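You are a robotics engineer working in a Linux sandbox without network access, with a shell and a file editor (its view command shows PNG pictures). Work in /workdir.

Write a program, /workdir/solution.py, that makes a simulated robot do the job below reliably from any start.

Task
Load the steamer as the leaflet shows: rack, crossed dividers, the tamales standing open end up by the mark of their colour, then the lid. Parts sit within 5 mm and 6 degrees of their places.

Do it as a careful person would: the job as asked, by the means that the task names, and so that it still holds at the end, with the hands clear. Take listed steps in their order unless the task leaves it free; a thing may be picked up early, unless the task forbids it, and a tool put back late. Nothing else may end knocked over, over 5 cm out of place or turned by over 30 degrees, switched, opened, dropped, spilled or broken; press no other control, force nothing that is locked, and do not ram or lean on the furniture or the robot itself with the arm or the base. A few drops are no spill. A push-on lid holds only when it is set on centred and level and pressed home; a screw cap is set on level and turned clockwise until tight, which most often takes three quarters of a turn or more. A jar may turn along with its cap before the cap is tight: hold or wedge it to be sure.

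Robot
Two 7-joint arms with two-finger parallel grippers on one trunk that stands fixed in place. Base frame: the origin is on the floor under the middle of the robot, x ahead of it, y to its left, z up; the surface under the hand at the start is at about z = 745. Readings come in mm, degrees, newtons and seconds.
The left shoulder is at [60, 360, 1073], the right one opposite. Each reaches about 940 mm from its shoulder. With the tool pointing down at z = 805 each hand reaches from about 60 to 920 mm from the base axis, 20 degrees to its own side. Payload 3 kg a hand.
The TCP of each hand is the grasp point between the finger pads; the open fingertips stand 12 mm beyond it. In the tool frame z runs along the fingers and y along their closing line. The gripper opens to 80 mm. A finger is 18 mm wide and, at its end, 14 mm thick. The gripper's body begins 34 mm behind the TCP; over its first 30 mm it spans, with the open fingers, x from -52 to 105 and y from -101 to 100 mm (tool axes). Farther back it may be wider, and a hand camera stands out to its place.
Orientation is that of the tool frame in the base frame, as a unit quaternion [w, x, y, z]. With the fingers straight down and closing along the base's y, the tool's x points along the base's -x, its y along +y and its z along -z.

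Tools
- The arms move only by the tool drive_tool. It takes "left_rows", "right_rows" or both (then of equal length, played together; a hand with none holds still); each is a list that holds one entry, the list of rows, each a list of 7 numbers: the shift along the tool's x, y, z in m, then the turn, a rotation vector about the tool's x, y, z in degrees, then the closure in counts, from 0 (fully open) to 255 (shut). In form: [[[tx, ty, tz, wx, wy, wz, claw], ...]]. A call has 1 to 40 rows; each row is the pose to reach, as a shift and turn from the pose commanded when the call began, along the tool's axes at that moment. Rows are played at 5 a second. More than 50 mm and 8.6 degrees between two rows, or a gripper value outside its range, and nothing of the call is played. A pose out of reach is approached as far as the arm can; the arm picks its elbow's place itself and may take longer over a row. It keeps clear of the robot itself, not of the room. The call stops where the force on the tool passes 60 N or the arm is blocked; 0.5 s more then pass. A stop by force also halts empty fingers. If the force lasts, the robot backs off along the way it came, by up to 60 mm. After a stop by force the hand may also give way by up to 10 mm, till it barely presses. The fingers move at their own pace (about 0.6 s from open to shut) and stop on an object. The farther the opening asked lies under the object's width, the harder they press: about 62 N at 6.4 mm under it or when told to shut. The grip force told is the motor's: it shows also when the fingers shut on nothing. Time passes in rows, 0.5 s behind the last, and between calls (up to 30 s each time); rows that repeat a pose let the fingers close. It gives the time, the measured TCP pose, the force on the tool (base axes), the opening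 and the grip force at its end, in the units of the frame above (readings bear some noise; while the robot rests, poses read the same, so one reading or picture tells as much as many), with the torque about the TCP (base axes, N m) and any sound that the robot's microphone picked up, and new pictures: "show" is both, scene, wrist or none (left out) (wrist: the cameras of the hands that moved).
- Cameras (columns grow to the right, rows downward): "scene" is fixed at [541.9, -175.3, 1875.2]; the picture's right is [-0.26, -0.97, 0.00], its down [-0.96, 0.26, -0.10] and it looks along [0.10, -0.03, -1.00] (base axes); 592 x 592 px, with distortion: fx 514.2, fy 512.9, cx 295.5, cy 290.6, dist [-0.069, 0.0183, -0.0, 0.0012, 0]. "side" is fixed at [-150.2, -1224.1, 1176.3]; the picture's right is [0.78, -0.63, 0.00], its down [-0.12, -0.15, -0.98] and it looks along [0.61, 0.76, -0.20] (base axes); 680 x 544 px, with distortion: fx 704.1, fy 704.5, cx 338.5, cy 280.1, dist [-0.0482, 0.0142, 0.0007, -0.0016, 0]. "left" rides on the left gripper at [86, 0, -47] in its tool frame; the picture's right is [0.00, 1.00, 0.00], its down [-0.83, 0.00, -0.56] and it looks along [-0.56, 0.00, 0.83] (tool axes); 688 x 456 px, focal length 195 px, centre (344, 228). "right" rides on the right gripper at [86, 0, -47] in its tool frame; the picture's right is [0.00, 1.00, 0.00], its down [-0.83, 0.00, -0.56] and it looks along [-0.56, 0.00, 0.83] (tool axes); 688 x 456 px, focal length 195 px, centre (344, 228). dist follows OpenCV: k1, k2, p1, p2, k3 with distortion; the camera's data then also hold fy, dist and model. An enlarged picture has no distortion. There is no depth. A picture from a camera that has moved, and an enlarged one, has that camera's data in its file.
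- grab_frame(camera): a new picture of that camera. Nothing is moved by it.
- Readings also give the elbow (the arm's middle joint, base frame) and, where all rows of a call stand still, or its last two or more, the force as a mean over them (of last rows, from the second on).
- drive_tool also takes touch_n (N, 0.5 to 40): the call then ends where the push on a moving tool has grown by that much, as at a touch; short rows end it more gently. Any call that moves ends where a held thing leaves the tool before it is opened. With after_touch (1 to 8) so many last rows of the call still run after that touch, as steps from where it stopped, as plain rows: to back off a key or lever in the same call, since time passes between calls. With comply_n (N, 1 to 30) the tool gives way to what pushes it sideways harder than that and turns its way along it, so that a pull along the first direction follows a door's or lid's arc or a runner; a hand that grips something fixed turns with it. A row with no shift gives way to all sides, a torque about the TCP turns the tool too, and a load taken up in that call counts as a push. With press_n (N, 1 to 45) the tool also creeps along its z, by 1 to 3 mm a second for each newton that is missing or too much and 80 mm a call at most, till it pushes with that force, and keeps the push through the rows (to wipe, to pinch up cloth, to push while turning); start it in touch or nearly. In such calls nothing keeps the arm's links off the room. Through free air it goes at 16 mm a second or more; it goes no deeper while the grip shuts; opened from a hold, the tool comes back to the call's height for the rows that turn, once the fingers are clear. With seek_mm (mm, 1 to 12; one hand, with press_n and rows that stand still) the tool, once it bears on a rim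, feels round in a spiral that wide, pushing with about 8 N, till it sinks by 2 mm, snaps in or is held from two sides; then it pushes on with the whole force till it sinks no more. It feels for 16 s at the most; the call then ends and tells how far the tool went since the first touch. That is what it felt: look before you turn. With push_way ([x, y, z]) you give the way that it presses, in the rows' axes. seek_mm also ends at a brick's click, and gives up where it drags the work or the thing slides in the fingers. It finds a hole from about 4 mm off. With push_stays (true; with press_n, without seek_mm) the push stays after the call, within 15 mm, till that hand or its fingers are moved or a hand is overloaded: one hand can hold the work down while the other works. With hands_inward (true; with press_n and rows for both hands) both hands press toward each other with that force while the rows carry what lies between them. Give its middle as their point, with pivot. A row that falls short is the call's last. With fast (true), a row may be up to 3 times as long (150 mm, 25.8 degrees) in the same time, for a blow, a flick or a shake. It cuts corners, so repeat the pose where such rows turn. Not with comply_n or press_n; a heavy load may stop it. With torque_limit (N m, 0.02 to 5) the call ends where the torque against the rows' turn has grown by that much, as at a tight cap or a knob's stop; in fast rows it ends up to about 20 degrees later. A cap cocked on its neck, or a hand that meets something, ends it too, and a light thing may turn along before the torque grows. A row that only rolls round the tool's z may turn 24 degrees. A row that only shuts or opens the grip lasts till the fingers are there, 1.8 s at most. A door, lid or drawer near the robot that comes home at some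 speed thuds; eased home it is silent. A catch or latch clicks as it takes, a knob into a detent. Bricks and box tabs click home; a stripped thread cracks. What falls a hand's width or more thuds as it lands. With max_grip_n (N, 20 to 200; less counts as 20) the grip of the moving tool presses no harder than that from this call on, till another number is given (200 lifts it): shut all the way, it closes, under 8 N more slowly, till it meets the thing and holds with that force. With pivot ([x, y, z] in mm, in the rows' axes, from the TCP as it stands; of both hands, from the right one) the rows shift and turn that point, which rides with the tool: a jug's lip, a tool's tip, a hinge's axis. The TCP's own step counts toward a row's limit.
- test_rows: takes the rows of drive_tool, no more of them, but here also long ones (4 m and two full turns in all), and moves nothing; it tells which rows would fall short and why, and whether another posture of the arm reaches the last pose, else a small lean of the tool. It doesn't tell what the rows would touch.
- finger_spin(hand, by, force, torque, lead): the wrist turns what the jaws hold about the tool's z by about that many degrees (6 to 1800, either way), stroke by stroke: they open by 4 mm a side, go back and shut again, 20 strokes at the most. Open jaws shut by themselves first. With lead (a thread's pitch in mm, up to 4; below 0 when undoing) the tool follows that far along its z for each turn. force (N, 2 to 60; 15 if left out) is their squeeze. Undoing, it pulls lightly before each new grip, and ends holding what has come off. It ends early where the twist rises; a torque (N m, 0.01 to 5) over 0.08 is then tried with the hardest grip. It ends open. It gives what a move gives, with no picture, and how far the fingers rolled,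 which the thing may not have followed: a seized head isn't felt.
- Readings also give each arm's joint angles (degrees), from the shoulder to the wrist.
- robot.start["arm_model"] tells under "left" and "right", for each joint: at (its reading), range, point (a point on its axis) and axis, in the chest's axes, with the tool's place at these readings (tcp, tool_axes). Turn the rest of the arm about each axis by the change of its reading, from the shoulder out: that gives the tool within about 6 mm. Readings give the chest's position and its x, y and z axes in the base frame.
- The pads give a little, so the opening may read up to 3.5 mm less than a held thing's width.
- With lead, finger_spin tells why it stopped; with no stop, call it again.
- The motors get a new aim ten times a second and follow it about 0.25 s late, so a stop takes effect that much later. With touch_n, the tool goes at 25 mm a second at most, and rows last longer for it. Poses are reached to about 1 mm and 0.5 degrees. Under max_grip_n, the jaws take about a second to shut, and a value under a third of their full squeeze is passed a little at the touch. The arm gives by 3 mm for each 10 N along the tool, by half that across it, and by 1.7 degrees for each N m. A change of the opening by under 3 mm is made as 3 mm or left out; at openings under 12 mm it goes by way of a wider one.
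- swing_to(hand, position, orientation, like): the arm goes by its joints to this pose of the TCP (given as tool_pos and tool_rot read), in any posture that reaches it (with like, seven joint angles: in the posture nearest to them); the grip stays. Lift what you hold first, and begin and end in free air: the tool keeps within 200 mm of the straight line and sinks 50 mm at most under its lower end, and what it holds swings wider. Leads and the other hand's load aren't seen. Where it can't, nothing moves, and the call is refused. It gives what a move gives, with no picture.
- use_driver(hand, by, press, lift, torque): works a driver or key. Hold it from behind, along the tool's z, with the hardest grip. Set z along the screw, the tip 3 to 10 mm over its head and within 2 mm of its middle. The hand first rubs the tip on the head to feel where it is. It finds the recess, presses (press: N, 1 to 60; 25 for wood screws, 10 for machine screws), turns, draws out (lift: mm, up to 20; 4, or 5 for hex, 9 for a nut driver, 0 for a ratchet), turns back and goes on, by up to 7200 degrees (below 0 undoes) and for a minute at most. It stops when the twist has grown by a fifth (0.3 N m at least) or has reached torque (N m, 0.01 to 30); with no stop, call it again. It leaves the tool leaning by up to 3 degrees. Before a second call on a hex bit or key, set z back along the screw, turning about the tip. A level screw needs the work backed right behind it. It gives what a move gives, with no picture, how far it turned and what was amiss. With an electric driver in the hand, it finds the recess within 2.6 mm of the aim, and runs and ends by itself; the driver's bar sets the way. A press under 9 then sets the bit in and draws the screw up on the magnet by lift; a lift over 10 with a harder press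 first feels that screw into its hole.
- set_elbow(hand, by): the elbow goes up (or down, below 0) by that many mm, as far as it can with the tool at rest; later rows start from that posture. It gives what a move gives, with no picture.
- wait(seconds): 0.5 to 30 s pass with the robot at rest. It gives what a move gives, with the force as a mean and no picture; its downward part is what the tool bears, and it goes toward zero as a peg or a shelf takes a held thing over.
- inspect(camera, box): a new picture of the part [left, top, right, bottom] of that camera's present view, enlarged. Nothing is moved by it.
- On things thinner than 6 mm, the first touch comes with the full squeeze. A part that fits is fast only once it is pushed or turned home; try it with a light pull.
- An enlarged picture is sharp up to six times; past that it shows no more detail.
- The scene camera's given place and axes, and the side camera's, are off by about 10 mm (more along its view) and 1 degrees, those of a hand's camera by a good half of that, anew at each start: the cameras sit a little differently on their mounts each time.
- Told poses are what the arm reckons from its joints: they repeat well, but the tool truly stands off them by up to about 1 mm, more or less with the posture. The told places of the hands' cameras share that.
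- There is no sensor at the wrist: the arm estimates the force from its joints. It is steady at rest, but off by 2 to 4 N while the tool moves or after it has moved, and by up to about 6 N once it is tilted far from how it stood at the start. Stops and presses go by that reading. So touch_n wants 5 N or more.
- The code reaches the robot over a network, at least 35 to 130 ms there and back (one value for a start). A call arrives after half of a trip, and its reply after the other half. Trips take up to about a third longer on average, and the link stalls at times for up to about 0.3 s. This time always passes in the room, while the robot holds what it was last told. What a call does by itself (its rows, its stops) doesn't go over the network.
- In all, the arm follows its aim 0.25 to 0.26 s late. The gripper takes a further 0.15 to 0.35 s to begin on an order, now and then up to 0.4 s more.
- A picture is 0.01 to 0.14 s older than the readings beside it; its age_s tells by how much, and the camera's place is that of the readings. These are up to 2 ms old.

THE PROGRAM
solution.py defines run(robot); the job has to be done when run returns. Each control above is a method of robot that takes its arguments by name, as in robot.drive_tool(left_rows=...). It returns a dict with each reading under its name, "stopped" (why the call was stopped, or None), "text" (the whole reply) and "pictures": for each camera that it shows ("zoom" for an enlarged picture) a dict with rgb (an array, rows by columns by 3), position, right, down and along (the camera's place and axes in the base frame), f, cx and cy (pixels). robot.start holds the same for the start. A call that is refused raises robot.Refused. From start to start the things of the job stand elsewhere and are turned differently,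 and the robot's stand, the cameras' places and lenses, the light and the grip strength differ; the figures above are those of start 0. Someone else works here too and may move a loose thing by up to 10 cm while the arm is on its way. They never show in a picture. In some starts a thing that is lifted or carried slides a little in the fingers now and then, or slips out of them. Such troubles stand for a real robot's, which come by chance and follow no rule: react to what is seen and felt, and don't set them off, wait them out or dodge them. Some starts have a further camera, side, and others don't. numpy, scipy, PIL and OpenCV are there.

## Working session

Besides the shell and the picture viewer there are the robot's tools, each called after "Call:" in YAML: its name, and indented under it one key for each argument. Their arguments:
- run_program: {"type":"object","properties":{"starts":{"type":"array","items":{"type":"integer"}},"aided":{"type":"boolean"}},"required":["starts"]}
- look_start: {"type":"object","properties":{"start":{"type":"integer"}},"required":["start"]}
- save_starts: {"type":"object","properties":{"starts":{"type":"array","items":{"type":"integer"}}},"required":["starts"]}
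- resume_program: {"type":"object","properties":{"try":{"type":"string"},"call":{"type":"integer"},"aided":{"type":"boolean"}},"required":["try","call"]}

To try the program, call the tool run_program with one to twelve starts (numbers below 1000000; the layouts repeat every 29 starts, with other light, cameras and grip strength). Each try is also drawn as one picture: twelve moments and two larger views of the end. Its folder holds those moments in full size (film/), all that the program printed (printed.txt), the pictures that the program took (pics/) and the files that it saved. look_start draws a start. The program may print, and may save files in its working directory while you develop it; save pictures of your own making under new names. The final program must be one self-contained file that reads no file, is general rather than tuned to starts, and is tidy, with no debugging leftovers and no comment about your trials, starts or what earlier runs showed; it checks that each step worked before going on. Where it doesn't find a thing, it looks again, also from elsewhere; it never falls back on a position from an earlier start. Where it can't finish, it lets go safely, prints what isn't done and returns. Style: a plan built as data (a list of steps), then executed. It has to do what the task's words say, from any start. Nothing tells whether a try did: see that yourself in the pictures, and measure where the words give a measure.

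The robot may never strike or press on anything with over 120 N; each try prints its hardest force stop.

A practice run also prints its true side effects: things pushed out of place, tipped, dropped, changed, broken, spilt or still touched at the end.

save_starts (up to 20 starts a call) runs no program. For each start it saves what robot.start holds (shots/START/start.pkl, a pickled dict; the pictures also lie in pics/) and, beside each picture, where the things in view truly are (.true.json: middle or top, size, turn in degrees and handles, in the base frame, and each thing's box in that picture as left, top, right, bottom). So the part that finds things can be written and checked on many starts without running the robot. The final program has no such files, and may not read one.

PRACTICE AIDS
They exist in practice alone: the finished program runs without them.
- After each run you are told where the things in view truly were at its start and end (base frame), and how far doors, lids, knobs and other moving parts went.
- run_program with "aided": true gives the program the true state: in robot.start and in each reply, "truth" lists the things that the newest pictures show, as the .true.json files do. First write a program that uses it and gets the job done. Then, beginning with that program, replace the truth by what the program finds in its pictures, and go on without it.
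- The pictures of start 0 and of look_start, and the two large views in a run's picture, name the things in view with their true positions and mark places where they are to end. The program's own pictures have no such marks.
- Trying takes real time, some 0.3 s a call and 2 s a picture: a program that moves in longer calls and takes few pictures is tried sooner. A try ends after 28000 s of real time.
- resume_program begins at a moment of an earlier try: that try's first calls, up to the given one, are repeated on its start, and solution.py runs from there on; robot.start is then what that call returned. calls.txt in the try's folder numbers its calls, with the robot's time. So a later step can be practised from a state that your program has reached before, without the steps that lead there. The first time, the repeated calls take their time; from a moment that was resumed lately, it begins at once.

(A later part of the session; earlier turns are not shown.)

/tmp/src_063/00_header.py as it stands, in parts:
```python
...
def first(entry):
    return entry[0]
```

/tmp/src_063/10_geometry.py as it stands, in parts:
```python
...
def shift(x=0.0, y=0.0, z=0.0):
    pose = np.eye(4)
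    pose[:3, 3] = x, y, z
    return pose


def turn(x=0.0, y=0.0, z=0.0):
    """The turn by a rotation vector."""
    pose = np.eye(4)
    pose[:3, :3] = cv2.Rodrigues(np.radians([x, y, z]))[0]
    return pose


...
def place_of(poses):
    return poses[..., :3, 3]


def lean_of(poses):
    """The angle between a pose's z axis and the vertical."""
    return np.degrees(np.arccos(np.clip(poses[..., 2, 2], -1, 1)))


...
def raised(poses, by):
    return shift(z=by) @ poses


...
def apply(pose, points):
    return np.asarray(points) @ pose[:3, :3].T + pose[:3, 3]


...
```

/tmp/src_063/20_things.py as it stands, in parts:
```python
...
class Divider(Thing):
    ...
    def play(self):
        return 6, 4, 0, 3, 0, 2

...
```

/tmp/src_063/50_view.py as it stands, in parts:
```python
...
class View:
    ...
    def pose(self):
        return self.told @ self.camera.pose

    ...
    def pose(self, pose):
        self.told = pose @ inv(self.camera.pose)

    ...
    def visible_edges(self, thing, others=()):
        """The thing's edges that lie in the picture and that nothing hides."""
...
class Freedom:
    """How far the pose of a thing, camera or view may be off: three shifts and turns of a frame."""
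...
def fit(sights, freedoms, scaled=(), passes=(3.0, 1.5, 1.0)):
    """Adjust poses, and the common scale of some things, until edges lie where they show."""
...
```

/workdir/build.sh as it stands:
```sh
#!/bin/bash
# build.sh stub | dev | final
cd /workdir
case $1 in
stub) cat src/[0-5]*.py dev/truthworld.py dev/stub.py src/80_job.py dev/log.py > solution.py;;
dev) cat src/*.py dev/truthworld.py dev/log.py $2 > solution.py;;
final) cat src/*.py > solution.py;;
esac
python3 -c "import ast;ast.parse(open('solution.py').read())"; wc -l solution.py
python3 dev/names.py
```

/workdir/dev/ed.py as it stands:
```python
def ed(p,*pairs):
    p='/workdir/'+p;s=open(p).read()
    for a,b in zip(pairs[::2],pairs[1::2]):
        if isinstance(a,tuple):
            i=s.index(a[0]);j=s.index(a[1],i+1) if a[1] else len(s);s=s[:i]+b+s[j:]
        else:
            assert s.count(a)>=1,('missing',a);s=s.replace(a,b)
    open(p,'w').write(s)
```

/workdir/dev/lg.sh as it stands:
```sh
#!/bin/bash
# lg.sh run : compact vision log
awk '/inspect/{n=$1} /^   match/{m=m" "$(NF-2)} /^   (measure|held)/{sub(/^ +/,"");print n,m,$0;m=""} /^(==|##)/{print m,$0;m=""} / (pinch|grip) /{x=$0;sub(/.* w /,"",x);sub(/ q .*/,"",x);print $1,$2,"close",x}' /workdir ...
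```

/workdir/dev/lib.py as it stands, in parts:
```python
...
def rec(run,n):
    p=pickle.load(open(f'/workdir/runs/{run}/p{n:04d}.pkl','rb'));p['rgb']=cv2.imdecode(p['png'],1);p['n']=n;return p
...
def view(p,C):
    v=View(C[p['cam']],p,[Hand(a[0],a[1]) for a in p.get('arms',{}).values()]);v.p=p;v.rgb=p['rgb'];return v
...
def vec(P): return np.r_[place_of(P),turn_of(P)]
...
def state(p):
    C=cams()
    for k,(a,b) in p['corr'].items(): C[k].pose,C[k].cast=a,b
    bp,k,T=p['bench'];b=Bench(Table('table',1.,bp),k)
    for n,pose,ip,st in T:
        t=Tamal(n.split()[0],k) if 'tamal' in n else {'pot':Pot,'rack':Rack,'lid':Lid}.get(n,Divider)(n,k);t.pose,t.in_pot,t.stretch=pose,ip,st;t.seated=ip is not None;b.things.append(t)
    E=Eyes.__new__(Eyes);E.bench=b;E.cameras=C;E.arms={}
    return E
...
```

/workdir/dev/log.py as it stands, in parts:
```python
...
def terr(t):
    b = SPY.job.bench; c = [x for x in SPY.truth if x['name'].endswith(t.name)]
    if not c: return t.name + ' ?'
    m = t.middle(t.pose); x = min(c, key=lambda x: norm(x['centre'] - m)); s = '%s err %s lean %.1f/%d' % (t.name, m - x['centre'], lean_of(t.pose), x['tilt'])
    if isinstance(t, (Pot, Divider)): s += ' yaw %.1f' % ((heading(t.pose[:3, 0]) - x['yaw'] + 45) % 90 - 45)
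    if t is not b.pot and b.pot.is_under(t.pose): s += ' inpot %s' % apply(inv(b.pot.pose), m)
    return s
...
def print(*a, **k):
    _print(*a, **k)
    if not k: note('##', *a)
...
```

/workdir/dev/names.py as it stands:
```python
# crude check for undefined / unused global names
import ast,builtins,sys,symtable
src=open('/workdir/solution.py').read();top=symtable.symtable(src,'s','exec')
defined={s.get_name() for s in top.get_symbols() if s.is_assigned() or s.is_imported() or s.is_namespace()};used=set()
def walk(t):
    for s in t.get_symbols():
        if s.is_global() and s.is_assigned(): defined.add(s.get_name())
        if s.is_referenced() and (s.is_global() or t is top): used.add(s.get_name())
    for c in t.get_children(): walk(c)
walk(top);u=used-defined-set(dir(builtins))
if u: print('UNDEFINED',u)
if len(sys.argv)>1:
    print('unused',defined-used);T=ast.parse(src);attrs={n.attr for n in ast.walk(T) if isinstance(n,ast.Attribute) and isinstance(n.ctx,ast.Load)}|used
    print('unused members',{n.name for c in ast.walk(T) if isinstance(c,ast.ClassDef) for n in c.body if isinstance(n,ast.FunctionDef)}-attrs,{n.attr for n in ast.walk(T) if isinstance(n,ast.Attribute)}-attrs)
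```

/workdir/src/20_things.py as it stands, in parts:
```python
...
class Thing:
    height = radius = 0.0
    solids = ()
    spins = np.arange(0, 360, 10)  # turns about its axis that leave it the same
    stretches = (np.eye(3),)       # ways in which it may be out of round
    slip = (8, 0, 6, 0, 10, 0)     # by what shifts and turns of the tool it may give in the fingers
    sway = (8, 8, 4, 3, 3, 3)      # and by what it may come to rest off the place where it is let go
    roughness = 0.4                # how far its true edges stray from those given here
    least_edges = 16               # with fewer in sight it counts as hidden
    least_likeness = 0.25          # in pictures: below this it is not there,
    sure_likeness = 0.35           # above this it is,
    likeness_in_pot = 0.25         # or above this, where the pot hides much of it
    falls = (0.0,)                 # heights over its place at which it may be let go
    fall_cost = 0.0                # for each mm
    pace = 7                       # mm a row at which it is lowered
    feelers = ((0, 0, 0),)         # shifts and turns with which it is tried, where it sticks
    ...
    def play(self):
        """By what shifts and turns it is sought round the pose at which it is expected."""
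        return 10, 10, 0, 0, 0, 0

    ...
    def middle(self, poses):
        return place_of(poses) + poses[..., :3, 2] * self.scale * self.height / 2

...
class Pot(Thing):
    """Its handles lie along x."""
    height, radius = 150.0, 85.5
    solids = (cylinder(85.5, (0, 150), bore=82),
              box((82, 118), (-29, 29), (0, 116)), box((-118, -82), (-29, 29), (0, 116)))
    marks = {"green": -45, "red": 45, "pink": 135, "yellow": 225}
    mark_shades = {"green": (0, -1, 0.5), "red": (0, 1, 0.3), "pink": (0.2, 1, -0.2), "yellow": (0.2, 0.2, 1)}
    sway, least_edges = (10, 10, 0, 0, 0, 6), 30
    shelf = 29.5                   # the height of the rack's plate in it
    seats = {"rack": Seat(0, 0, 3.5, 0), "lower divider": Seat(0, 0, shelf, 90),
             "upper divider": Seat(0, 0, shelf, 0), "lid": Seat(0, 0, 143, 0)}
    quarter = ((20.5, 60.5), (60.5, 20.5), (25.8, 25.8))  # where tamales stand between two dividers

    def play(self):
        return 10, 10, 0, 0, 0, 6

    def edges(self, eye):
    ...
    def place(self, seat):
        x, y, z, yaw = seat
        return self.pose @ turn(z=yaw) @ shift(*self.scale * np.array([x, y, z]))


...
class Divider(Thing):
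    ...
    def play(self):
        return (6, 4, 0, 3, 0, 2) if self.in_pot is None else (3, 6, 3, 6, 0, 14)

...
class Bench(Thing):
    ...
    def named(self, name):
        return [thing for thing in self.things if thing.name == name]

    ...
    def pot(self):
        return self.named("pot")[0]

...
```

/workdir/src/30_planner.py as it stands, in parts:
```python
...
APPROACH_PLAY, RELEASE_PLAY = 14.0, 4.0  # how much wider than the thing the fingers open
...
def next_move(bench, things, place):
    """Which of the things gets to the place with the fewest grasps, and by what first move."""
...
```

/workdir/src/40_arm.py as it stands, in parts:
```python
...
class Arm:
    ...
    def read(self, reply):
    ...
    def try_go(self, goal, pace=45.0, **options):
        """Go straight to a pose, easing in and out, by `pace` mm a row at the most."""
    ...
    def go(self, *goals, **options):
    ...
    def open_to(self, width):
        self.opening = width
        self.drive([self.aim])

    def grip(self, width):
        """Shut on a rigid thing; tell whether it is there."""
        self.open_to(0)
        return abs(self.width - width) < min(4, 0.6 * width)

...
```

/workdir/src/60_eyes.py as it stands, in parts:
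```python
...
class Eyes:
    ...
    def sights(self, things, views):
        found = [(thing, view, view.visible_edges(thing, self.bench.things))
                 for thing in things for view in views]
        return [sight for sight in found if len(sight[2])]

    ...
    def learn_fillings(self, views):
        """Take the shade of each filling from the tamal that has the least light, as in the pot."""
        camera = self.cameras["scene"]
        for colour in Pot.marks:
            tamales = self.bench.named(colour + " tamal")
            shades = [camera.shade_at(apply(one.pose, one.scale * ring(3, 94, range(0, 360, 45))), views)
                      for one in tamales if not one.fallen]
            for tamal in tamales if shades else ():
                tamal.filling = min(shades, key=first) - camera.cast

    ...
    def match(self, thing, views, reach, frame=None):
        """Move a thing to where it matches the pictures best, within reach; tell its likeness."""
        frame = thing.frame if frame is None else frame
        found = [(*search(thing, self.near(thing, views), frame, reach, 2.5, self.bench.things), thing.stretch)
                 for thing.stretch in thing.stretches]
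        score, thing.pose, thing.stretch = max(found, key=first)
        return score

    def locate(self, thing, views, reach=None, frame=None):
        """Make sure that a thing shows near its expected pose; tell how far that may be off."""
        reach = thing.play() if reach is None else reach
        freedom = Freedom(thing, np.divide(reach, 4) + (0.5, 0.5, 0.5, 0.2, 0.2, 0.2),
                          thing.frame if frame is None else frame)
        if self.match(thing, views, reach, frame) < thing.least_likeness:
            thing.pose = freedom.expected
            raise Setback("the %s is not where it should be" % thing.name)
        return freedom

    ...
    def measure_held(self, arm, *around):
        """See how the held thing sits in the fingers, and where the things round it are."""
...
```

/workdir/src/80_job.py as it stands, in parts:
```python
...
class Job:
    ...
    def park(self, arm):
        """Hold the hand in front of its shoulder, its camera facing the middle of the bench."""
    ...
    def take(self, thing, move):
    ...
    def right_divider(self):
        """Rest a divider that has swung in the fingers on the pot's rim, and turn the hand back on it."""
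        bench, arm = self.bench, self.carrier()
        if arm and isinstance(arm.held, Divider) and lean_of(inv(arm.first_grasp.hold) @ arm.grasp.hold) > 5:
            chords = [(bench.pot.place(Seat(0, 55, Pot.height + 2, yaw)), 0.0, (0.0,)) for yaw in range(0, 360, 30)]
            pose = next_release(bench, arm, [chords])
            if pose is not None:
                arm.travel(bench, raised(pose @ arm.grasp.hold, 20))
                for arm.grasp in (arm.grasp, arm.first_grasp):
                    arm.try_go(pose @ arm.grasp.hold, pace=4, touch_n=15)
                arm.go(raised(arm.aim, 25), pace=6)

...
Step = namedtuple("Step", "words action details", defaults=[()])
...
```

```bash
cd /workdir && python3 - <<'EOF'
import sys; sys.path.insert(0,'dev')
from ed import ed
ed('src/60_eyes.py',
'"""Take the shade of each filling from the tamal that has the least light, as in the pot."""','"""Take the shade in which each filling shows from above, to know it later in the pot."""',
'min(shades, key=first) - camera.cast','np.mean(shades, axis=0) - camera.cast',
'''np.divide(reach, 4) + (0.5, 0.5, 0.5, 0.2, 0.2, 0.2),
                          thing.frame if frame is None else frame)''','''np.divide(reach, 4) + thing.doubt, thing.frame if frame is None else frame)''')
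ed('src/20_things.py',
'''    roughness = 0.4 ''','''    doubt = (0.5, 0.5, 0.5, 0.2, 0.2, 0.2)  # and by what any measured pose may be off
    roughness = 0.4 ''',
'''    sway, least_edges = (10, 10, 0, 0, 0, 6), 30
''','''    sway, doubt, least_edges = (10, 10, 0, 0, 0, 6), (0.5, 0.5, 0.5, 0, 0, 0.2), 50
''')
EOF
cat > /tmp/t4.py <<'EOF'
exec(open('/workdir/dev/lib.py').read())
run='067_start275'
L=[l for l in open(f'runs/{run}/log.txt') if 'inspect' in l]
ns=[int(l.split()[0]) for l in L][-9:]
print([l.strip() for l in L[-9:]])
E=state(rec(run,ns[-1])); vs=[view(rec(run,n),E.cameras) for n in ns]
v=vs[-1];pot=E.bench.pot
known=E.locate(pot,[v]).expected; fit(E.sights([pot],[v]),[Freedom(pot,(3,3,0,0,0,1))]); v.pose,pot.pose=known@inv(pot.pose)@v.pose,known
t,=E.bench.named('lower divider'); print(vec(inv(pot.pose)@t.pose), t.in_pot is not None)
for start in (t.pose, pot.place(Pot.seats['lower divider'])):
    t.pose=start;t0=time.time();print(E.match(t,vs,t.play()),vec(inv(pot.pose)@t.pose),time.time()-t0)
print([ (x['centre'],x['yaw'],x['tilt']) for x in vs[-1].p['truth'] if 'lower' in x['name']])
EOF
python3 /tmp/t4.py
```

```text
['232 inspect right tour look_again', '234 inspect right tour look_again', '238 inspect left tour look_again', '243 inspect left tour look_again', '248 inspect left tour look_again', '252 inspect scene look_down look_again', '253 inspect scene look_down look_again', '254 inspect scene look_into_pot still_there find_again', '255 inspect scene look_into_pot still_there find_again']
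[-59.86  -0.49  31.14   0.06  -0.1  -89.91] True
0.15194188345425877 [-60.3   -2.38  30.95   5.88  -5.94 -78.93] 1.081606149673462
0.12097360796636876 [ 2.96 -0.65 29.13 -1.57 -1.57 87.98] 0.9808619022369385
[([718.0, -221.0, 842.0], -7.0, 90)]
```

```bash
cd /workdir && python3 - <<'EOF'
import sys; sys.path.insert(0,'dev')
from ed import ed
ed('src/20_things.py','''        return (6, 4, 0, 3, 0, 2) if self.in_pot is None else (3, 6, 3, 6, 0, 14)''','''        return 6, 4, 0, 3, 0, 2''')
EOF
cat > /tmp/t3.py <<'EOF'
exec(open('/workdir/dev/lib.py').read())
import collections
res=collections.defaultdict(list)
for run in ['067_start282','067_start305','067_start284','067_start283','067_start286','066_start281','066_start280','066_start278','064_start267','063_start231','063_start242','063_start248','063_start250']:
    ns=[int(l.split()[0]) for l in open(f'runs/{run}/log.txt') if ' approach' in l and 'inspect' in l]
    for n in ns:
        p=rec(run,n);E=state(p);v=view(p,E.cameras);t=E.bench.things[p['focus']]
        res[type(t).__name__+('F' if getattr(t,'fallen',0) else '')].append(len(v.visible_edges(t,E.bench.things)))
for k,v in res.items(): print(k,len(v),np.percentile(v,[0,5,25,50,75,100]))
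EOF
python3 /tmp/t3.py
```

```text
Pot 42 [ 68.    73.05  80.75  92.   125.75 138.  ]
Rack 41 [44. 49. 51. 52. 54. 60.]
Divider 78 [76.  81.7 88.  88.  88.  88. ]
Tamal 470 [18. 42. 50. 50. 50. 50.]
Lid 39 [63.  64.  65.  66.  73.5 75. ]
TamalF 24 [40.   41.15 42.   47.   55.   55.  ]
```

```bash
cd /workdir && ./build.sh dev && rm -f runs/06[0-4]*/p*.pkl.bak; df -h /workdir | tail -1
```

```text
1943 solution.py
/dev/vda        252G   12G   70G  14% /
```

Call:
run_program:
  starts: [275,282,287,288,304]
  aided: true

```text
start 275: the program ran to its end; ended at 1288 s after 882 calls; force stops 0; side effects: none; picture: runs/068_start275/film.png
truly, at the start (base frame, mm): steamer pot middle [809.0, -189.0, 843.0], turned -92.0 degrees; steamer rack middle [888.0, 64.0, 791.0], turned -94.0 degrees; lower divider middle [874.0, -65.0, 813.0], turned -4.0 degrees; upper divider middle [853.0, -344.0, 813.0], turned -4.0 degrees; green tamal middle [657.0, -598.0, 808.0], turned 61.0 degrees; green tamal middle [645.0, -377.0, 818.0], turned -94.0 degrees; green tamal middle [747.0, 61.0, 818.0], turned -94.0 degrees; red tamal middle [709.0, -453.0, 818.0], turned -94.0 degrees; red tamal middle [742.0, -9.0, 818.0], turned -94.0 degrees; red tamal middle [683.0, 137.0, 818.0], turned -94.0 degrees; pink tamal middle [714.0, -382.0, 818.0], turned -94.0 degrees; pink tamal middle [752.0, 132.0, 818.0], turned -94.0 degrees; pink tamal middle [678.0, 66.0, 818.0], turned -94.0 degrees; yellow tamal middle [704.0, -524.0, 818.0], turned -94.0 degrees; yellow tamal middle [640.0, -448.0, 818.0], turned -94.0 degrees; yellow tamal middle [673.0, -4.0, 818.0], turned -94.0 degrees
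truly, at the end (base frame, mm): steamer pot middle [721.0, -225.0, 843.0], turned -91.0 degrees; steamer rack middle [722.0, -225.0, 795.0], turned -96.0 degrees; lower divider middle [721.0, -225.0, 845.0], turned 89.0 degrees; upper divider middle [720.0, -225.0, 845.0], turned -1.0 degrees; green tamal middle [741.0, -288.0, 850.0], turned 21.0 degrees; green tamal middle [782.0, -247.0, 850.0], turned -132.0 degrees; green tamal middle [747.0, -253.0, 850.0], turned 93.0 degrees; red tamal middle [743.0, -160.0, 850.0], turned -7.0 degrees; red tamal middle [783.0, -206.0, 850.0], turned -85.0 degrees; red tamal middle [750.0, -198.0, 850.0], turned -15.0 degrees; pink tamal middle [703.0, -165.0, 850.0], turned 147.0 degrees; pink tamal middle [693.0, -200.0, 850.0], turned 76.0 degrees; pink tamal middle [658.0, -203.0, 850.0], turned 34.0 degrees; yellow tamal middle [694.0, -252.0, 850.0], turned 104.0 degrees; yellow tamal middle [661.0, -243.0, 850.0], turned -85.0 degrees; yellow tamal middle [698.0, -290.0, 850.0], turned -26.0 degrees
slide the pot within reach: the pot is not where it should be
The steamer is loaded.

start 282: the program ran to its end; ended at 1062 s after 736 calls; force stops 0; side effects: none; picture: runs/068_start282/film.png
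truly, at the start (base frame, mm): steamer pot middle [753.0, -180.0, 828.0], turned -91.0 degrees; steamer rack middle [832.0, 73.0, 780.0], turned -91.0 degrees; lower divider middle [825.0, -48.0, 800.0], turned -1.0 degrees; upper divider middle [820.0, -311.0, 800.0], turned -1.0 degrees; green tamal middle [624.0, -486.0, 805.0], turned -91.0 degrees; green tamal middle [627.0, -353.0, 805.0], turned -91.0 degrees; green tamal middle [700.0, 64.0, 805.0], turned -91.0 degrees; red tamal middle [690.0, -421.0, 805.0], turned -91.0 degrees; red tamal middle [698.0, -3.0, 805.0], turned -91.0 degrees; red tamal middle [592.0, 128.0, 796.0], turned -91.0 degrees; pink tamal middle [691.0, -354.0, 805.0], turned -91.0 degrees; pink tamal middle [701.0, 130.0, 805.0], turned -91.0 degrees; pink tamal middle [635.0, 65.0, 805.0], turned -91.0 degrees; yellow tamal middle [689.0, -487.0, 805.0], turned -91.0 degrees; yellow tamal middle [625.0, -419.0, 805.0], turned -91.0 degrees; yellow tamal middle [634.0, -2.0, 805.0], turned -91.0 degrees
truly, at the end (base frame, mm): steamer pot middle [689.0, -190.0, 828.0], turned -90.0 degrees; steamer rack middle [687.0, -190.0, 784.0], turned -111.0 degrees; lower divider middle [689.0, -190.0, 830.0], turned 90.0 degrees; upper divider middle [689.0, -190.0, 830.0], turned 0.0 degrees; green tamal middle [749.0, -211.0, 834.0], turned -128.0 degrees; green tamal middle [706.0, -245.0, 834.0], turned 155.0 degrees; green tamal middle [717.0, -213.0, 834.0], turned -22.0 degrees; red tamal middle [714.0, -164.0, 834.0], turned 77.0 degrees; red tamal middle [710.0, -129.0, 834.0], turned -65.0 degrees; red tamal middle [747.0, -171.0, 834.0], turned 6.0 degrees; pink tamal middle [664.0, -164.0, 834.0], turned -174.0 degrees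; pink tamal middle [668.0, -131.0, 834.0], turned -161.0 degrees; pink tamal middle [629.0, -170.0, 834.0], turned 39.0 degrees; yellow tamal middle [666.0, -218.0, 834.0], turned -4.0 degrees; yellow tamal middle [671.0, -249.0, 834.0], turned -64.0 degrees; yellow tamal middle [633.0, -208.0, 834.0], turned -56.0 degrees
The steamer is loaded.

start 287: the program ran to its end; ended at 1067 s after 788 calls; force stops 0; side effects: none; picture: runs/068_start287/film.png
truly, at the start (base frame, mm): steamer pot middle [766.0, -35.0, 821.0], turned -87.0 degrees; steamer rack middle [827.0, 224.0, 773.0], turned -87.0 degrees; lower divider middle [829.0, 102.0, 793.0], turned 3.0 degrees; upper divider middle [842.0, -162.0, 793.0], turned 3.0 degrees; green tamal middle [659.0, -352.0, 798.0], turned -87.0 degrees; green tamal middle [652.0, -218.0, 798.0], turned -87.0 degrees; green tamal middle [695.0, 205.0, 798.0], turned -87.0 degrees; red tamal middle [720.0, -281.0, 798.0], turned -87.0 degrees; red tamal middle [698.0, 138.0, 798.0], turned -87.0 degrees; red tamal middle [626.0, 269.0, 798.0], turned -87.0 degrees; pink tamal middle [717.0, -215.0, 798.0], turned -87.0 degrees; pink tamal middle [691.0, 272.0, 798.0], turned -87.0 degrees; pink tamal middle [630.0, 202.0, 798.0], turned -87.0 degrees; yellow tamal middle [721.0, -423.0, 789.0], turned 129.0 degrees; yellow tamal middle [655.0, -285.0, 798.0], turned -87.0 degrees; yellow tamal middle [633.0, 135.0, 798.0], turned -87.0 degrees
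truly, at the end (base frame, mm): steamer pot middle [701.0, -23.0, 821.0], turned -87.0 degrees; steamer rack middle [703.0, -24.0, 777.0], turned -84.0 degrees; lower divider middle [702.0, -22.0, 823.0], turned -87.0 degrees; upper divider middle [701.0, -23.0, 823.0], turned 3.0 degrees; green tamal middle [764.0, -40.0, 828.0], turned -104.0 degrees; green tamal middle [725.0, -81.0, 828.0], turned -166.0 degrees; green tamal middle [729.0, -47.0, 828.0], turned -26.0 degrees; red tamal middle [719.0, 40.0, 828.0], turned -14.0 degrees; red tamal middle [727.0, 4.0, 828.0], turned -86.0 degrees; red tamal middle [761.0, -1.0, 828.0], turned -3.0 degrees; pink tamal middle [678.0, 36.0, 828.0], turned -112.0 degrees; pink tamal middle [642.0, -6.0, 828.0], turned -104.0 degrees; pink tamal middle [674.0, 1.0, 828.0], turned 87.0 degrees; yellow tamal middle [678.0, -51.0, 828.0], turned 89.0 degrees; yellow tamal middle [684.0, -82.0, 828.0], turned -3.0 degrees; yellow tamal middle [642.0, -46.0, 828.0], turned -137.0 degrees
The steamer is loaded.

start 288: the program ran to its end; ended at 1104 s after 790 calls; force stops 0; side effects: none; picture: runs/068_start288/film.png
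truly, at the start (base frame, mm): steamer pot middle [782.0, -190.0, 826.0], turned -94.0 degrees; steamer rack middle [883.0, 78.0, 774.0], turned -94.0 degrees; lower divider middle [868.0, -52.0, 796.0], turned -4.0 degrees; upper divider middle [845.0, -335.0, 796.0], turned -4.0 degrees; green tamal middle [627.0, -555.0, 801.0], turned 77.0 degrees; green tamal middle [634.0, -369.0, 801.0], turned -94.0 degrees; green tamal middle [739.0, 76.0, 801.0], turned -94.0 degrees; red tamal middle [698.0, -446.0, 801.0], turned -94.0 degrees; red tamal middle [734.0, 4.0, 801.0], turned -94.0 degrees; red tamal middle [675.0, 153.0, 801.0], turned -94.0 degrees; pink tamal middle [704.0, -374.0, 801.0], turned -94.0 degrees; pink tamal middle [796.0, 191.0, 801.0], turned -32.0 degrees; pink tamal middle [669.0, 82.0, 801.0], turned -94.0 degrees; yellow tamal middle [693.0, -518.0, 801.0], turned -94.0 degrees; yellow tamal middle [629.0, -441.0, 801.0], turned -94.0 degrees; yellow tamal middle [664.0, 10.0, 801.0], turned -94.0 degrees
truly, at the end (base frame, mm): steamer pot middle [712.0, -183.0, 826.0], turned -95.0 degrees; steamer rack middle [713.0, -183.0, 778.0], turned -102.0 degrees; lower divider middle [712.0, -183.0, 828.0], turned 85.0 degrees; upper divider middle [711.0, -183.0, 828.0], turned -5.0 degrees; green tamal middle [771.0, -210.0, 833.0], turned 170.0 degrees; green tamal middle [728.0, -250.0, 833.0], turned -110.0 degrees; green tamal middle [737.0, -213.0, 833.0], turned -80.0 degrees; red tamal middle [738.0, -120.0, 833.0], turned -30.0 degrees; red tamal middle [779.0, -166.0, 833.0], turned 60.0 degrees; red tamal middle [740.0, -158.0, 833.0], turned -20.0 degrees; pink tamal middle [649.0, -155.0, 833.0], turned 20.0 degrees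; pink tamal middle [683.0, -157.0, 833.0], turned -56.0 degrees; pink tamal middle [698.0, -122.0, 833.0], turned 145.0 degrees; yellow tamal middle [685.0, -244.0, 833.0], turned -70.0 degrees; yellow tamal middle [685.0, -210.0, 833.0], turned -141.0 degrees; yellow tamal middle [648.0, -201.0, 833.0], turned -23.0 degrees
The steamer is loaded.

start 304: the program ran to its end; ended at 1156 s after 810 calls; force stops 0; side effects: none; picture: runs/068_start304/film.png
truly, at the start (base frame, mm): steamer pot middle [809.0, -189.0, 843.0], turned -92.0 degrees; steamer rack middle [888.0, 64.0, 791.0], turned -94.0 degrees; lower divider middle [874.0, -65.0, 813.0], turned -4.0 degrees; upper divider middle [853.0, -343.0, 813.0], turned -4.0 degrees; green tamal middle [657.0, -598.0, 808.0], turned 61.0 degrees; green tamal middle [645.0, -377.0, 818.0], turned -94.0 degrees; green tamal middle [747.0, 62.0, 818.0], turned -94.0 degrees; red tamal middle [709.0, -453.0, 818.0], turned -94.0 degrees; red tamal middle [742.0, -9.0, 818.0], turned -94.0 degrees; red tamal middle [683.0, 137.0, 818.0], turned -94.0 degrees; pink tamal middle [714.0, -382.0, 818.0], turned -94.0 degrees; pink tamal middle [752.0, 132.0, 818.0], turned -94.0 degrees; pink tamal middle [678.0, 67.0, 818.0], turned -94.0 degrees; yellow tamal middle [704.0, -523.0, 818.0], turned -94.0 degrees; yellow tamal middle [640.0, -448.0, 818.0], turned -94.0 degrees; yellow tamal middle [673.0, -4.0, 818.0], turned -94.0 degrees
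truly, at the end (base frame, mm): steamer pot middle [719.0, -223.0, 843.0], turned -90.0 degrees; steamer rack middle [718.0, -225.0, 795.0], turned -93.0 degrees; lower divider middle [719.0, -224.0, 845.0], turned -91.0 degrees; upper divider middle [719.0, -223.0, 845.0], turned -1.0 degrees; green tamal middle [782.0, -246.0, 850.0], turned -120.0 degrees; green tamal middle [739.0, -288.0, 850.0], turned 164.0 degrees; green tamal middle [746.0, -251.0, 850.0], turned 114.0 degrees; red tamal middle [741.0, -159.0, 850.0], turned -13.0 degrees; red tamal middle [781.0, -203.0, 850.0], turned 117.0 degrees; red tamal middle [747.0, -197.0, 850.0], turned -175.0 degrees; pink tamal middle [698.0, -159.0, 850.0], turned -75.0 degrees; pink tamal middle [696.0, -193.0, 850.0], turned 86.0 degrees; pink tamal middle [654.0, -200.0, 850.0], turned 55.0 degrees; yellow tamal middle [698.0, -284.0, 850.0], turned -6.0 degrees; yellow tamal middle [656.0, -244.0, 850.0], turned -105.0 degrees; yellow tamal middle [692.0, -251.0, 850.0], turned -105.0 degrees
stand each pink tamal by its mark: the pink tamal has shifted in the fingers
The steamer is loaded.
```

```bash
cd /workdir && dev/lg.sh 068_start275 | grep -v close | awk '/approach pot/{f=1} f' | grep -E "pot|lower|##" | head -22 | cut -c1-150; for r in runs/068*; do dev/lg.sh ${r#runs/} | grep "lid ? pot" | tail -1; done
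cat > dev/x10.py <<'EOF'

def swing_test(self):
    bench = self.bench
    place = bench.pot.place(Pot.seats["lower divider"])
    arm = self.take(*next_move(bench, bench.named("lower divider"), place))
    self.park(arm)
    true = arm.first_grasp
    sign = np.sign(apply(inv(arm.pose), arm.held.middle(arm.held.pose))[0] - apply(inv(arm.pose), place_of(arm.pose) - 45 * arm.held.pose[:3, 2])[0])
    for g in (true._replace(hold=true.hold @ shift(z=6) @ turn(y=sign * 16) @ shift(z=-6)), true):
        arm.first_grasp = g
        self.right_divider()
        self.eyes.measure_held(arm, bench.pot)
        print('swing', lean_of(inv(true.hold) @ arm.grasp.hold).round(1), terr(arm.held), 'tool lean', round(180 - lean_of(arm.pose)), end='\n')
        self.park(arm)
PLAN = PLAN[:3] + [Step("swing", swing_test), PLAN[3]]
EOF
./build.sh dev dev/x10.py
```

```text
 == approach pot right 0
 0.05 ## slide the pot within reach: the pot is not where it should be
59 0.41 0.41 m lower [-0.6 -1.3 1.3] 2.4/2 yaw -0.2
59 0.01 0.62 0.62 m pot [-0.2 -0.9 1.] 0.0/0 yaw 0.4
 == approach pot right 0
62 0.50 m pot [0.2 -0.5 1.] 0.0/0 yaw 0.3
64 0.54 m pot [0.1 -0.6 1.] 0.0/0 yaw 0.4
66 0.55 m pot [0. -0.6 1.1] 0.0/0 yaw 0.3
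75 0.42 m pot [-0.3 -0.5 0.8] 0.0/0 yaw 0.3
111 0.59 0.41 held [-11.7 -0.8 27.7] rack [-1.6 0.9 0.3] 0.6/0 inpot [0.7 1.5 207.2] pot [-0.3 -0.5 0.8] 0.0/0 yaw 0.3
115 0.60 0.45 held [-12. -1. 27.4] rack [-1.4 0.5 1.] 0.5/0 inpot [-0.2 0. 193.8] pot [-0.3 -0.5 0.8] 0.0/0 yaw 0.3
128 0.56 m rack [-0.7 1. 0.8] 0.1/0 inpot [2.5 0.6 30.7]
132 0.68 0.58 m rack [-0.1 -0.5 0.8] 0.1/0 inpot [3.2 -1. 30.6]
 == approach lower right 25
136 0.58 m lower [-0.3 0.8 1.3] 2.1/2 yaw -0.3
138 0.56 m lower [-0.3 0.6 1.3] 2.0/2 yaw -0.4
140 0.56 m lower [-0.5 0.5 1.4] 2.0/2 yaw -0.5
149 0.43 0.48 held [-7. -0.1 49.4] lower [-0.4 -0.5 2.1] 62.1/62 yaw -0.2 inpot [19.1 2.8 279.] pot [-0.5 -1.1 0.7] 0.0/0 yaw 0.3
152 0.45 0.48 held [-7.1 -0.1 49.3] lower [-0.1 -0.3 2.] 61.9/62 yaw -0.3 inpot [18. 2. 263.8] pot [-0.1 -1.2 0.8] 0.0/0 yaw 0.4
169 0.68 0.60 m rack [0.1 -0.8 0.7] 0.1/0 inpot [0.2 0.4 30.5]
173 0.46 0.45 held [-7.5 -0.1 50.7] lower [-0.2 -0.5 0.] 0.6/0 yaw -0.5 inpot [0.1 0.2 227.7] pot [-0.4 -0.7 0.9] 0.0/0 yaw 0.3
177 0.48 0.46 held [-7.7 -0.3 50.4] lower [-0.4 -1.8 -0.2] 0.4/1 yaw -0.6 inpot [0.1 0.1 215.3] pot [-0.6 -0.9 1.1] 0.0/0 yaw 0.5
868 0.49 0.49 held [-2. -0.1 21.3] lid ? pot [0.4 0.2 1.7] 0.0/0 yaw 0.3
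724 0.43 0.45 held [0.4 -0.2 19.6] lid ? pot [-0.1 0.5 1.9] 0.0/0 yaw 0.4
771 0.54 0.43 held [-2. -0.1 19.1] lid ? pot [0.4 0.9 1.5] 0.0/0 yaw -0.3
773 0.50 0.44 held [-1.3 0.1 20.9] lid ? pot [-1.4 0.9 0.7] 0.0/0 yaw 0.2
795 0.51 0.45 held [-3.1 0.2 21.2] lid ? pot [0.2 -1.2 -0.3] 0.0/0 yaw -0.5
1958 solution.py
```

Call:
run_program:
  starts: [275,273]
  aided: true

```text
start 275: the program ran to its end; ended at 257 s after 152 calls; force stops 0; side effects: none; picture: runs/069_start275/film.png
truly, at the start (base frame, mm): steamer pot middle [809.0, -189.0, 843.0], turned -92.0 degrees; steamer rack middle [888.0, 64.0, 791.0], turned -94.0 degrees; lower divider middle [874.0, -65.0, 813.0], turned -4.0 degrees; upper divider middle [853.0, -344.0, 813.0], turned -4.0 degrees; green tamal middle [657.0, -598.0, 808.0], turned 61.0 degrees; green tamal middle [645.0, -377.0, 818.0], turned -94.0 degrees; green tamal middle [747.0, 61.0, 818.0], turned -94.0 degrees; red tamal middle [709.0, -453.0, 818.0], turned -94.0 degrees; red tamal middle [742.0, -9.0, 818.0], turned -94.0 degrees; red tamal middle [683.0, 137.0, 818.0], turned -94.0 degrees; pink tamal middle [714.0, -382.0, 818.0], turned -94.0 degrees; pink tamal middle [752.0, 132.0, 818.0], turned -94.0 degrees; pink tamal middle [678.0, 66.0, 818.0], turned -94.0 degrees; yellow tamal middle [704.0, -524.0, 818.0], turned -94.0 degrees; yellow tamal middle [640.0, -448.0, 818.0], turned -94.0 degrees; yellow tamal middle [673.0, -4.0, 818.0], turned -94.0 degrees
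truly, at the end (base frame, mm): steamer pot middle [719.0, -224.0, 843.0], turned -90.0 degrees; steamer rack middle [720.0, -222.0, 795.0], turned -94.0 degrees; lower divider middle [719.0, -222.0, 845.0], turned 90.0 degrees; upper divider middle [853.0, -344.0, 813.0], turned -4.0 degrees; green tamal middle [657.0, -598.0, 808.0], turned 61.0 degrees; green tamal middle [645.0, -377.0, 818.0], turned -94.0 degrees; green tamal middle [747.0, 61.0, 818.0], turned -94.0 degrees; red tamal middle [709.0, -453.0, 818.0], turned -94.0 degrees; red tamal middle [742.0, -9.0, 818.0], turned -94.0 degrees; red tamal middle [683.0, 137.0, 818.0], turned -94.0 degrees; pink tamal middle [714.0, -382.0, 818.0], turned -94.0 degrees; pink tamal middle [752.0, 132.0, 818.0], turned -94.0 degrees; pink tamal middle [678.0, 66.0, 818.0], turned -94.0 degrees; yellow tamal middle [703.0, -524.0, 818.0], turned -94.0 degrees; yellow tamal middle [640.0, -448.0, 818.0], turned -94.0 degrees; yellow tamal middle [673.0, -4.0, 818.0], turned -94.0 degrees
swing 10.8 lower divider err [0.3 0.4 0.2] lean 5.3/5 yaw -0.1 inpot [-53.1  25.7 233.4] tool lean 41
swing 2.0 lower divider err [ 0.3  0.8 -0.4] lean 1.7/2 yaw 0.4 inpot [-49.3  30.8 231.9] tool lean 25
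The steamer is loaded.

start 273: the program ran to its end; ended at 231 s after 148 calls; force stops 0; side effects: none; picture: runs/069_start273/film.png
truly, at the start (base frame, mm): steamer pot middle [762.0, 10.0, 839.0], turned -87.0 degrees; steamer rack middle [823.0, 278.0, 789.0], turned -87.0 degrees; lower divider middle [826.0, 152.0, 810.0], turned 3.0 degrees; upper divider middle [843.0, -121.0, 810.0], turned 3.0 degrees; green tamal middle [659.0, -395.0, 805.0], turned 70.0 degrees; green tamal middle [646.0, -180.0, 814.0], turned -87.0 degrees; green tamal middle [687.0, 258.0, 814.0], turned -87.0 degrees; red tamal middle [717.0, -245.0, 814.0], turned -87.0 degrees; red tamal middle [691.0, 188.0, 814.0], turned -87.0 degrees; red tamal middle [616.0, 323.0, 814.0], turned -87.0 degrees; pink tamal middle [713.0, -176.0, 814.0], turned -87.0 degrees; pink tamal middle [656.0, 397.0, 805.0], turned -161.0 degrees; pink tamal middle [620.0, 254.0, 814.0], turned -87.0 degrees; yellow tamal middle [721.0, -314.0, 814.0], turned -87.0 degrees; yellow tamal middle [650.0, -249.0, 814.0], turned -87.0 degrees; yellow tamal middle [624.0, 184.0, 814.0], turned -87.0 degrees
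truly, at the end (base frame, mm): steamer pot middle [694.0, 23.0, 838.0], turned -86.0 degrees; steamer rack middle [694.0, 23.0, 792.0], turned -12.0 degrees; lower divider middle [695.0, 22.0, 840.0], turned -86.0 degrees; upper divider middle [843.0, -121.0, 810.0], turned 3.0 degrees; green tamal middle [659.0, -395.0, 805.0], turned 70.0 degrees; green tamal middle [646.0, -180.0, 814.0], turned -87.0 degrees; green tamal middle [687.0, 258.0, 814.0], turned -87.0 degrees; red tamal middle [717.0, -245.0, 814.0], turned -87.0 degrees; red tamal middle [691.0, 188.0, 814.0], turned -87.0 degrees; red tamal middle [616.0, 323.0, 814.0], turned -87.0 degrees; pink tamal middle [713.0, -176.0, 814.0], turned -87.0 degrees; pink tamal middle [656.0, 397.0, 805.0], turned -161.0 degrees; pink tamal middle [620.0, 254.0, 814.0], turned -87.0 degrees; yellow tamal middle [721.0, -314.0, 814.0], turned -87.0 degrees; yellow tamal middle [650.0, -249.0, 814.0], turned -87.0 degrees; yellow tamal middle [624.0, 184.0, 814.0], turned -87.0 degrees
  ! 98 left right_divider swing_test [-1.3  1.1 -3. ] ['stopped in row 3 (left hand): the force on the too']
swing 4.1 lower divider err [-0.8  0.2  1.8] lean 8.9/9 yaw -0.2 inpot [ 10.5  54.1 239.9] tool lean 18
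swing 4.1 lower divider err [-1.   1.   1.1] lean 16.2/16 yaw -0.2 tool lean 25
The steamer is loaded.
```

```bash
cd /workdir && python3 - <<'EOF'
import sys; sys.path.insert(0,'dev')
from ed import ed
ed('src/80_job.py',
'''and turn the hand back on it."""''','''and grip it as at first."""''',
('''                for arm.grasp in (arm.grasp, arm.first_grasp):''','''                arm.go(raised(arm.aim, 25)'''),
'''                arm.try_go(pose @ arm.grasp.hold, pace=4, touch_n=6)
                arm.open_to(arm.grasp.width + RELEASE_PLAY)
                arm.grasp = arm.first_grasp
                arm.try_go(pose @ arm.grasp.hold, pace=4)
                arm.grip(arm.grasp.width)
''')
EOF
./build.sh dev dev/x10.py
```

```text
1961 solution.py
```

Call:
run_program:
  starts: [275,273]
  aided: true

```text
start 275: the program ran to its end; ended at 271 s after 164 calls; force stops 0; side effects: none; picture: runs/070_start275/film.png
truly, at the start (base frame, mm): steamer pot middle [809.0, -189.0, 843.0], turned -92.0 degrees; steamer rack middle [888.0, 64.0, 791.0], turned -94.0 degrees; lower divider middle [874.0, -65.0, 813.0], turned -4.0 degrees; upper divider middle [853.0, -344.0, 813.0], turned -4.0 degrees; green tamal middle [657.0, -598.0, 808.0], turned 61.0 degrees; green tamal middle [645.0, -377.0, 818.0], turned -94.0 degrees; green tamal middle [747.0, 61.0, 818.0], turned -94.0 degrees; red tamal middle [709.0, -453.0, 818.0], turned -94.0 degrees; red tamal middle [742.0, -9.0, 818.0], turned -94.0 degrees; red tamal middle [683.0, 137.0, 818.0], turned -94.0 degrees; pink tamal middle [714.0, -382.0, 818.0], turned -94.0 degrees; pink tamal middle [752.0, 132.0, 818.0], turned -94.0 degrees; pink tamal middle [678.0, 66.0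, 818.0], turned -94.0 degrees; yellow tamal middle [704.0, -524.0, 818.0], turned -94.0 degrees; yellow tamal middle [640.0, -448.0, 818.0], turned -94.0 degrees; yellow tamal middle [673.0, -4.0, 818.0], turned -94.0 degrees
truly, at the end (base frame, mm): steamer pot middle [718.0, -223.0, 843.0], turned -90.0 degrees; steamer rack middle [718.0, -223.0, 795.0], turned -94.0 degrees; lower divider middle [718.0, -224.0, 845.0], turned 90.0 degrees; upper divider middle [853.0, -344.0, 813.0], turned -4.0 degrees; green tamal middle [657.0, -598.0, 808.0], turned 61.0 degrees; green tamal middle [645.0, -377.0, 818.0], turned -94.0 degrees; green tamal middle [747.0, 61.0, 818.0], turned -94.0 degrees; red tamal middle [709.0, -453.0, 818.0], turned -94.0 degrees; red tamal middle [742.0, -9.0, 818.0], turned -94.0 degrees; red tamal middle [683.0, 137.0, 818.0], turned -94.0 degrees; pink tamal middle [714.0, -382.0, 818.0], turned -94.0 degrees; pink tamal middle [752.0, 132.0, 818.0], turned -94.0 degrees; pink tamal middle [678.0, 66.0, 818.0], turned -94.0 degrees; yellow tamal middle [703.0, -524.0, 818.0], turned -94.0 degrees; yellow tamal middle [640.0, -448.0, 818.0], turned -94.0 degrees; yellow tamal middle [673.0, -4.0, 818.0], turned -94.0 degrees
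swing 16.1 lower divider err [0.  0.5 1.7] lean 0.3/0 yaw -0.2 inpot [-50.9  30.  232. ] tool lean 41
swing 0.4 lower divider err [-0.6  1.7  1.6] lean 0.3/0 yaw -0.1 inpot [-58.1   1.1 233. ] tool lean 25
The steamer is loaded.

start 273: the program ran to its end; ended at 207 s after 131 calls; force stops 0; side effects: none; picture: runs/070_start273/film.png
truly, at the start (base frame, mm): steamer pot middle [762.0, 10.0, 839.0], turned -87.0 degrees; steamer rack middle [823.0, 278.0, 789.0], turned -87.0 degrees; lower divider middle [826.0, 152.0, 810.0], turned 3.0 degrees; upper divider middle [843.0, -121.0, 810.0], turned 3.0 degrees; green tamal middle [659.0, -395.0, 805.0], turned 70.0 degrees; green tamal middle [646.0, -180.0, 814.0], turned -87.0 degrees; green tamal middle [687.0, 258.0, 814.0], turned -87.0 degrees; red tamal middle [717.0, -245.0, 814.0], turned -87.0 degrees; red tamal middle [691.0, 188.0, 814.0], turned -87.0 degrees; red tamal middle [616.0, 323.0, 814.0], turned -87.0 degrees; pink tamal middle [713.0, -176.0, 814.0], turned -87.0 degrees; pink tamal middle [656.0, 397.0, 805.0], turned -161.0 degrees; pink tamal middle [620.0, 254.0, 814.0], turned -87.0 degrees; yellow tamal middle [721.0, -314.0, 814.0], turned -87.0 degrees; yellow tamal middle [650.0, -249.0, 814.0], turned -87.0 degrees; yellow tamal middle [624.0, 184.0, 814.0], turned -87.0 degrees
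truly, at the end (base frame, mm): steamer pot middle [695.0, 23.0, 838.0], turned -87.0 degrees; steamer rack middle [695.0, 23.0, 792.0], turned -153.0 degrees; lower divider middle [695.0, 22.0, 840.0], turned -87.0 degrees; upper divider middle [843.0, -121.0, 810.0], turned 3.0 degrees; green tamal middle [659.0, -395.0, 805.0], turned 70.0 degrees; green tamal middle [646.0, -180.0, 814.0], turned -87.0 degrees; green tamal middle [687.0, 258.0, 814.0], turned -87.0 degrees; red tamal middle [717.0, -245.0, 814.0], turned -87.0 degrees; red tamal middle [691.0, 188.0, 814.0], turned -87.0 degrees; red tamal middle [616.0, 323.0, 814.0], turned -87.0 degrees; pink tamal middle [713.0, -176.0, 814.0], turned -87.0 degrees; pink tamal middle [656.0, 397.0, 805.0], turned -161.0 degrees; pink tamal middle [620.0, 254.0, 814.0], turned -87.0 degrees; yellow tamal middle [721.0, -314.0, 814.0], turned -87.0 degrees; yellow tamal middle [650.0, -249.0, 814.0], turned -87.0 degrees; yellow tamal middle [624.0, 184.0, 814.0], turned -87.0 degrees
swing 16.3 lower divider err [0.1 0.4 1. ] lean 0.3/0 yaw -0.1 inpot [  1.6  56.7 228.4] tool lean 21
swing 0.1 lower divider err [-0.2  0.5  1. ] lean 0.1/0 yaw -0.0 inpot [ -0.   56.9 228.1] tool lean 5
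The steamer is loaded.
```

```bash
cd /workdir && ./build.sh final && python3 dev/names.py x; rm -rf /tmp/src_071; cp -r src /tmp/src_071; free -m | head -2
```

```text
1856 solution.py
unused {'mark', 'run'}
unused members set() set()
               total        used        free      shared  buff/cache   available
Mem:            3984         377        3612          13         237        3607
```

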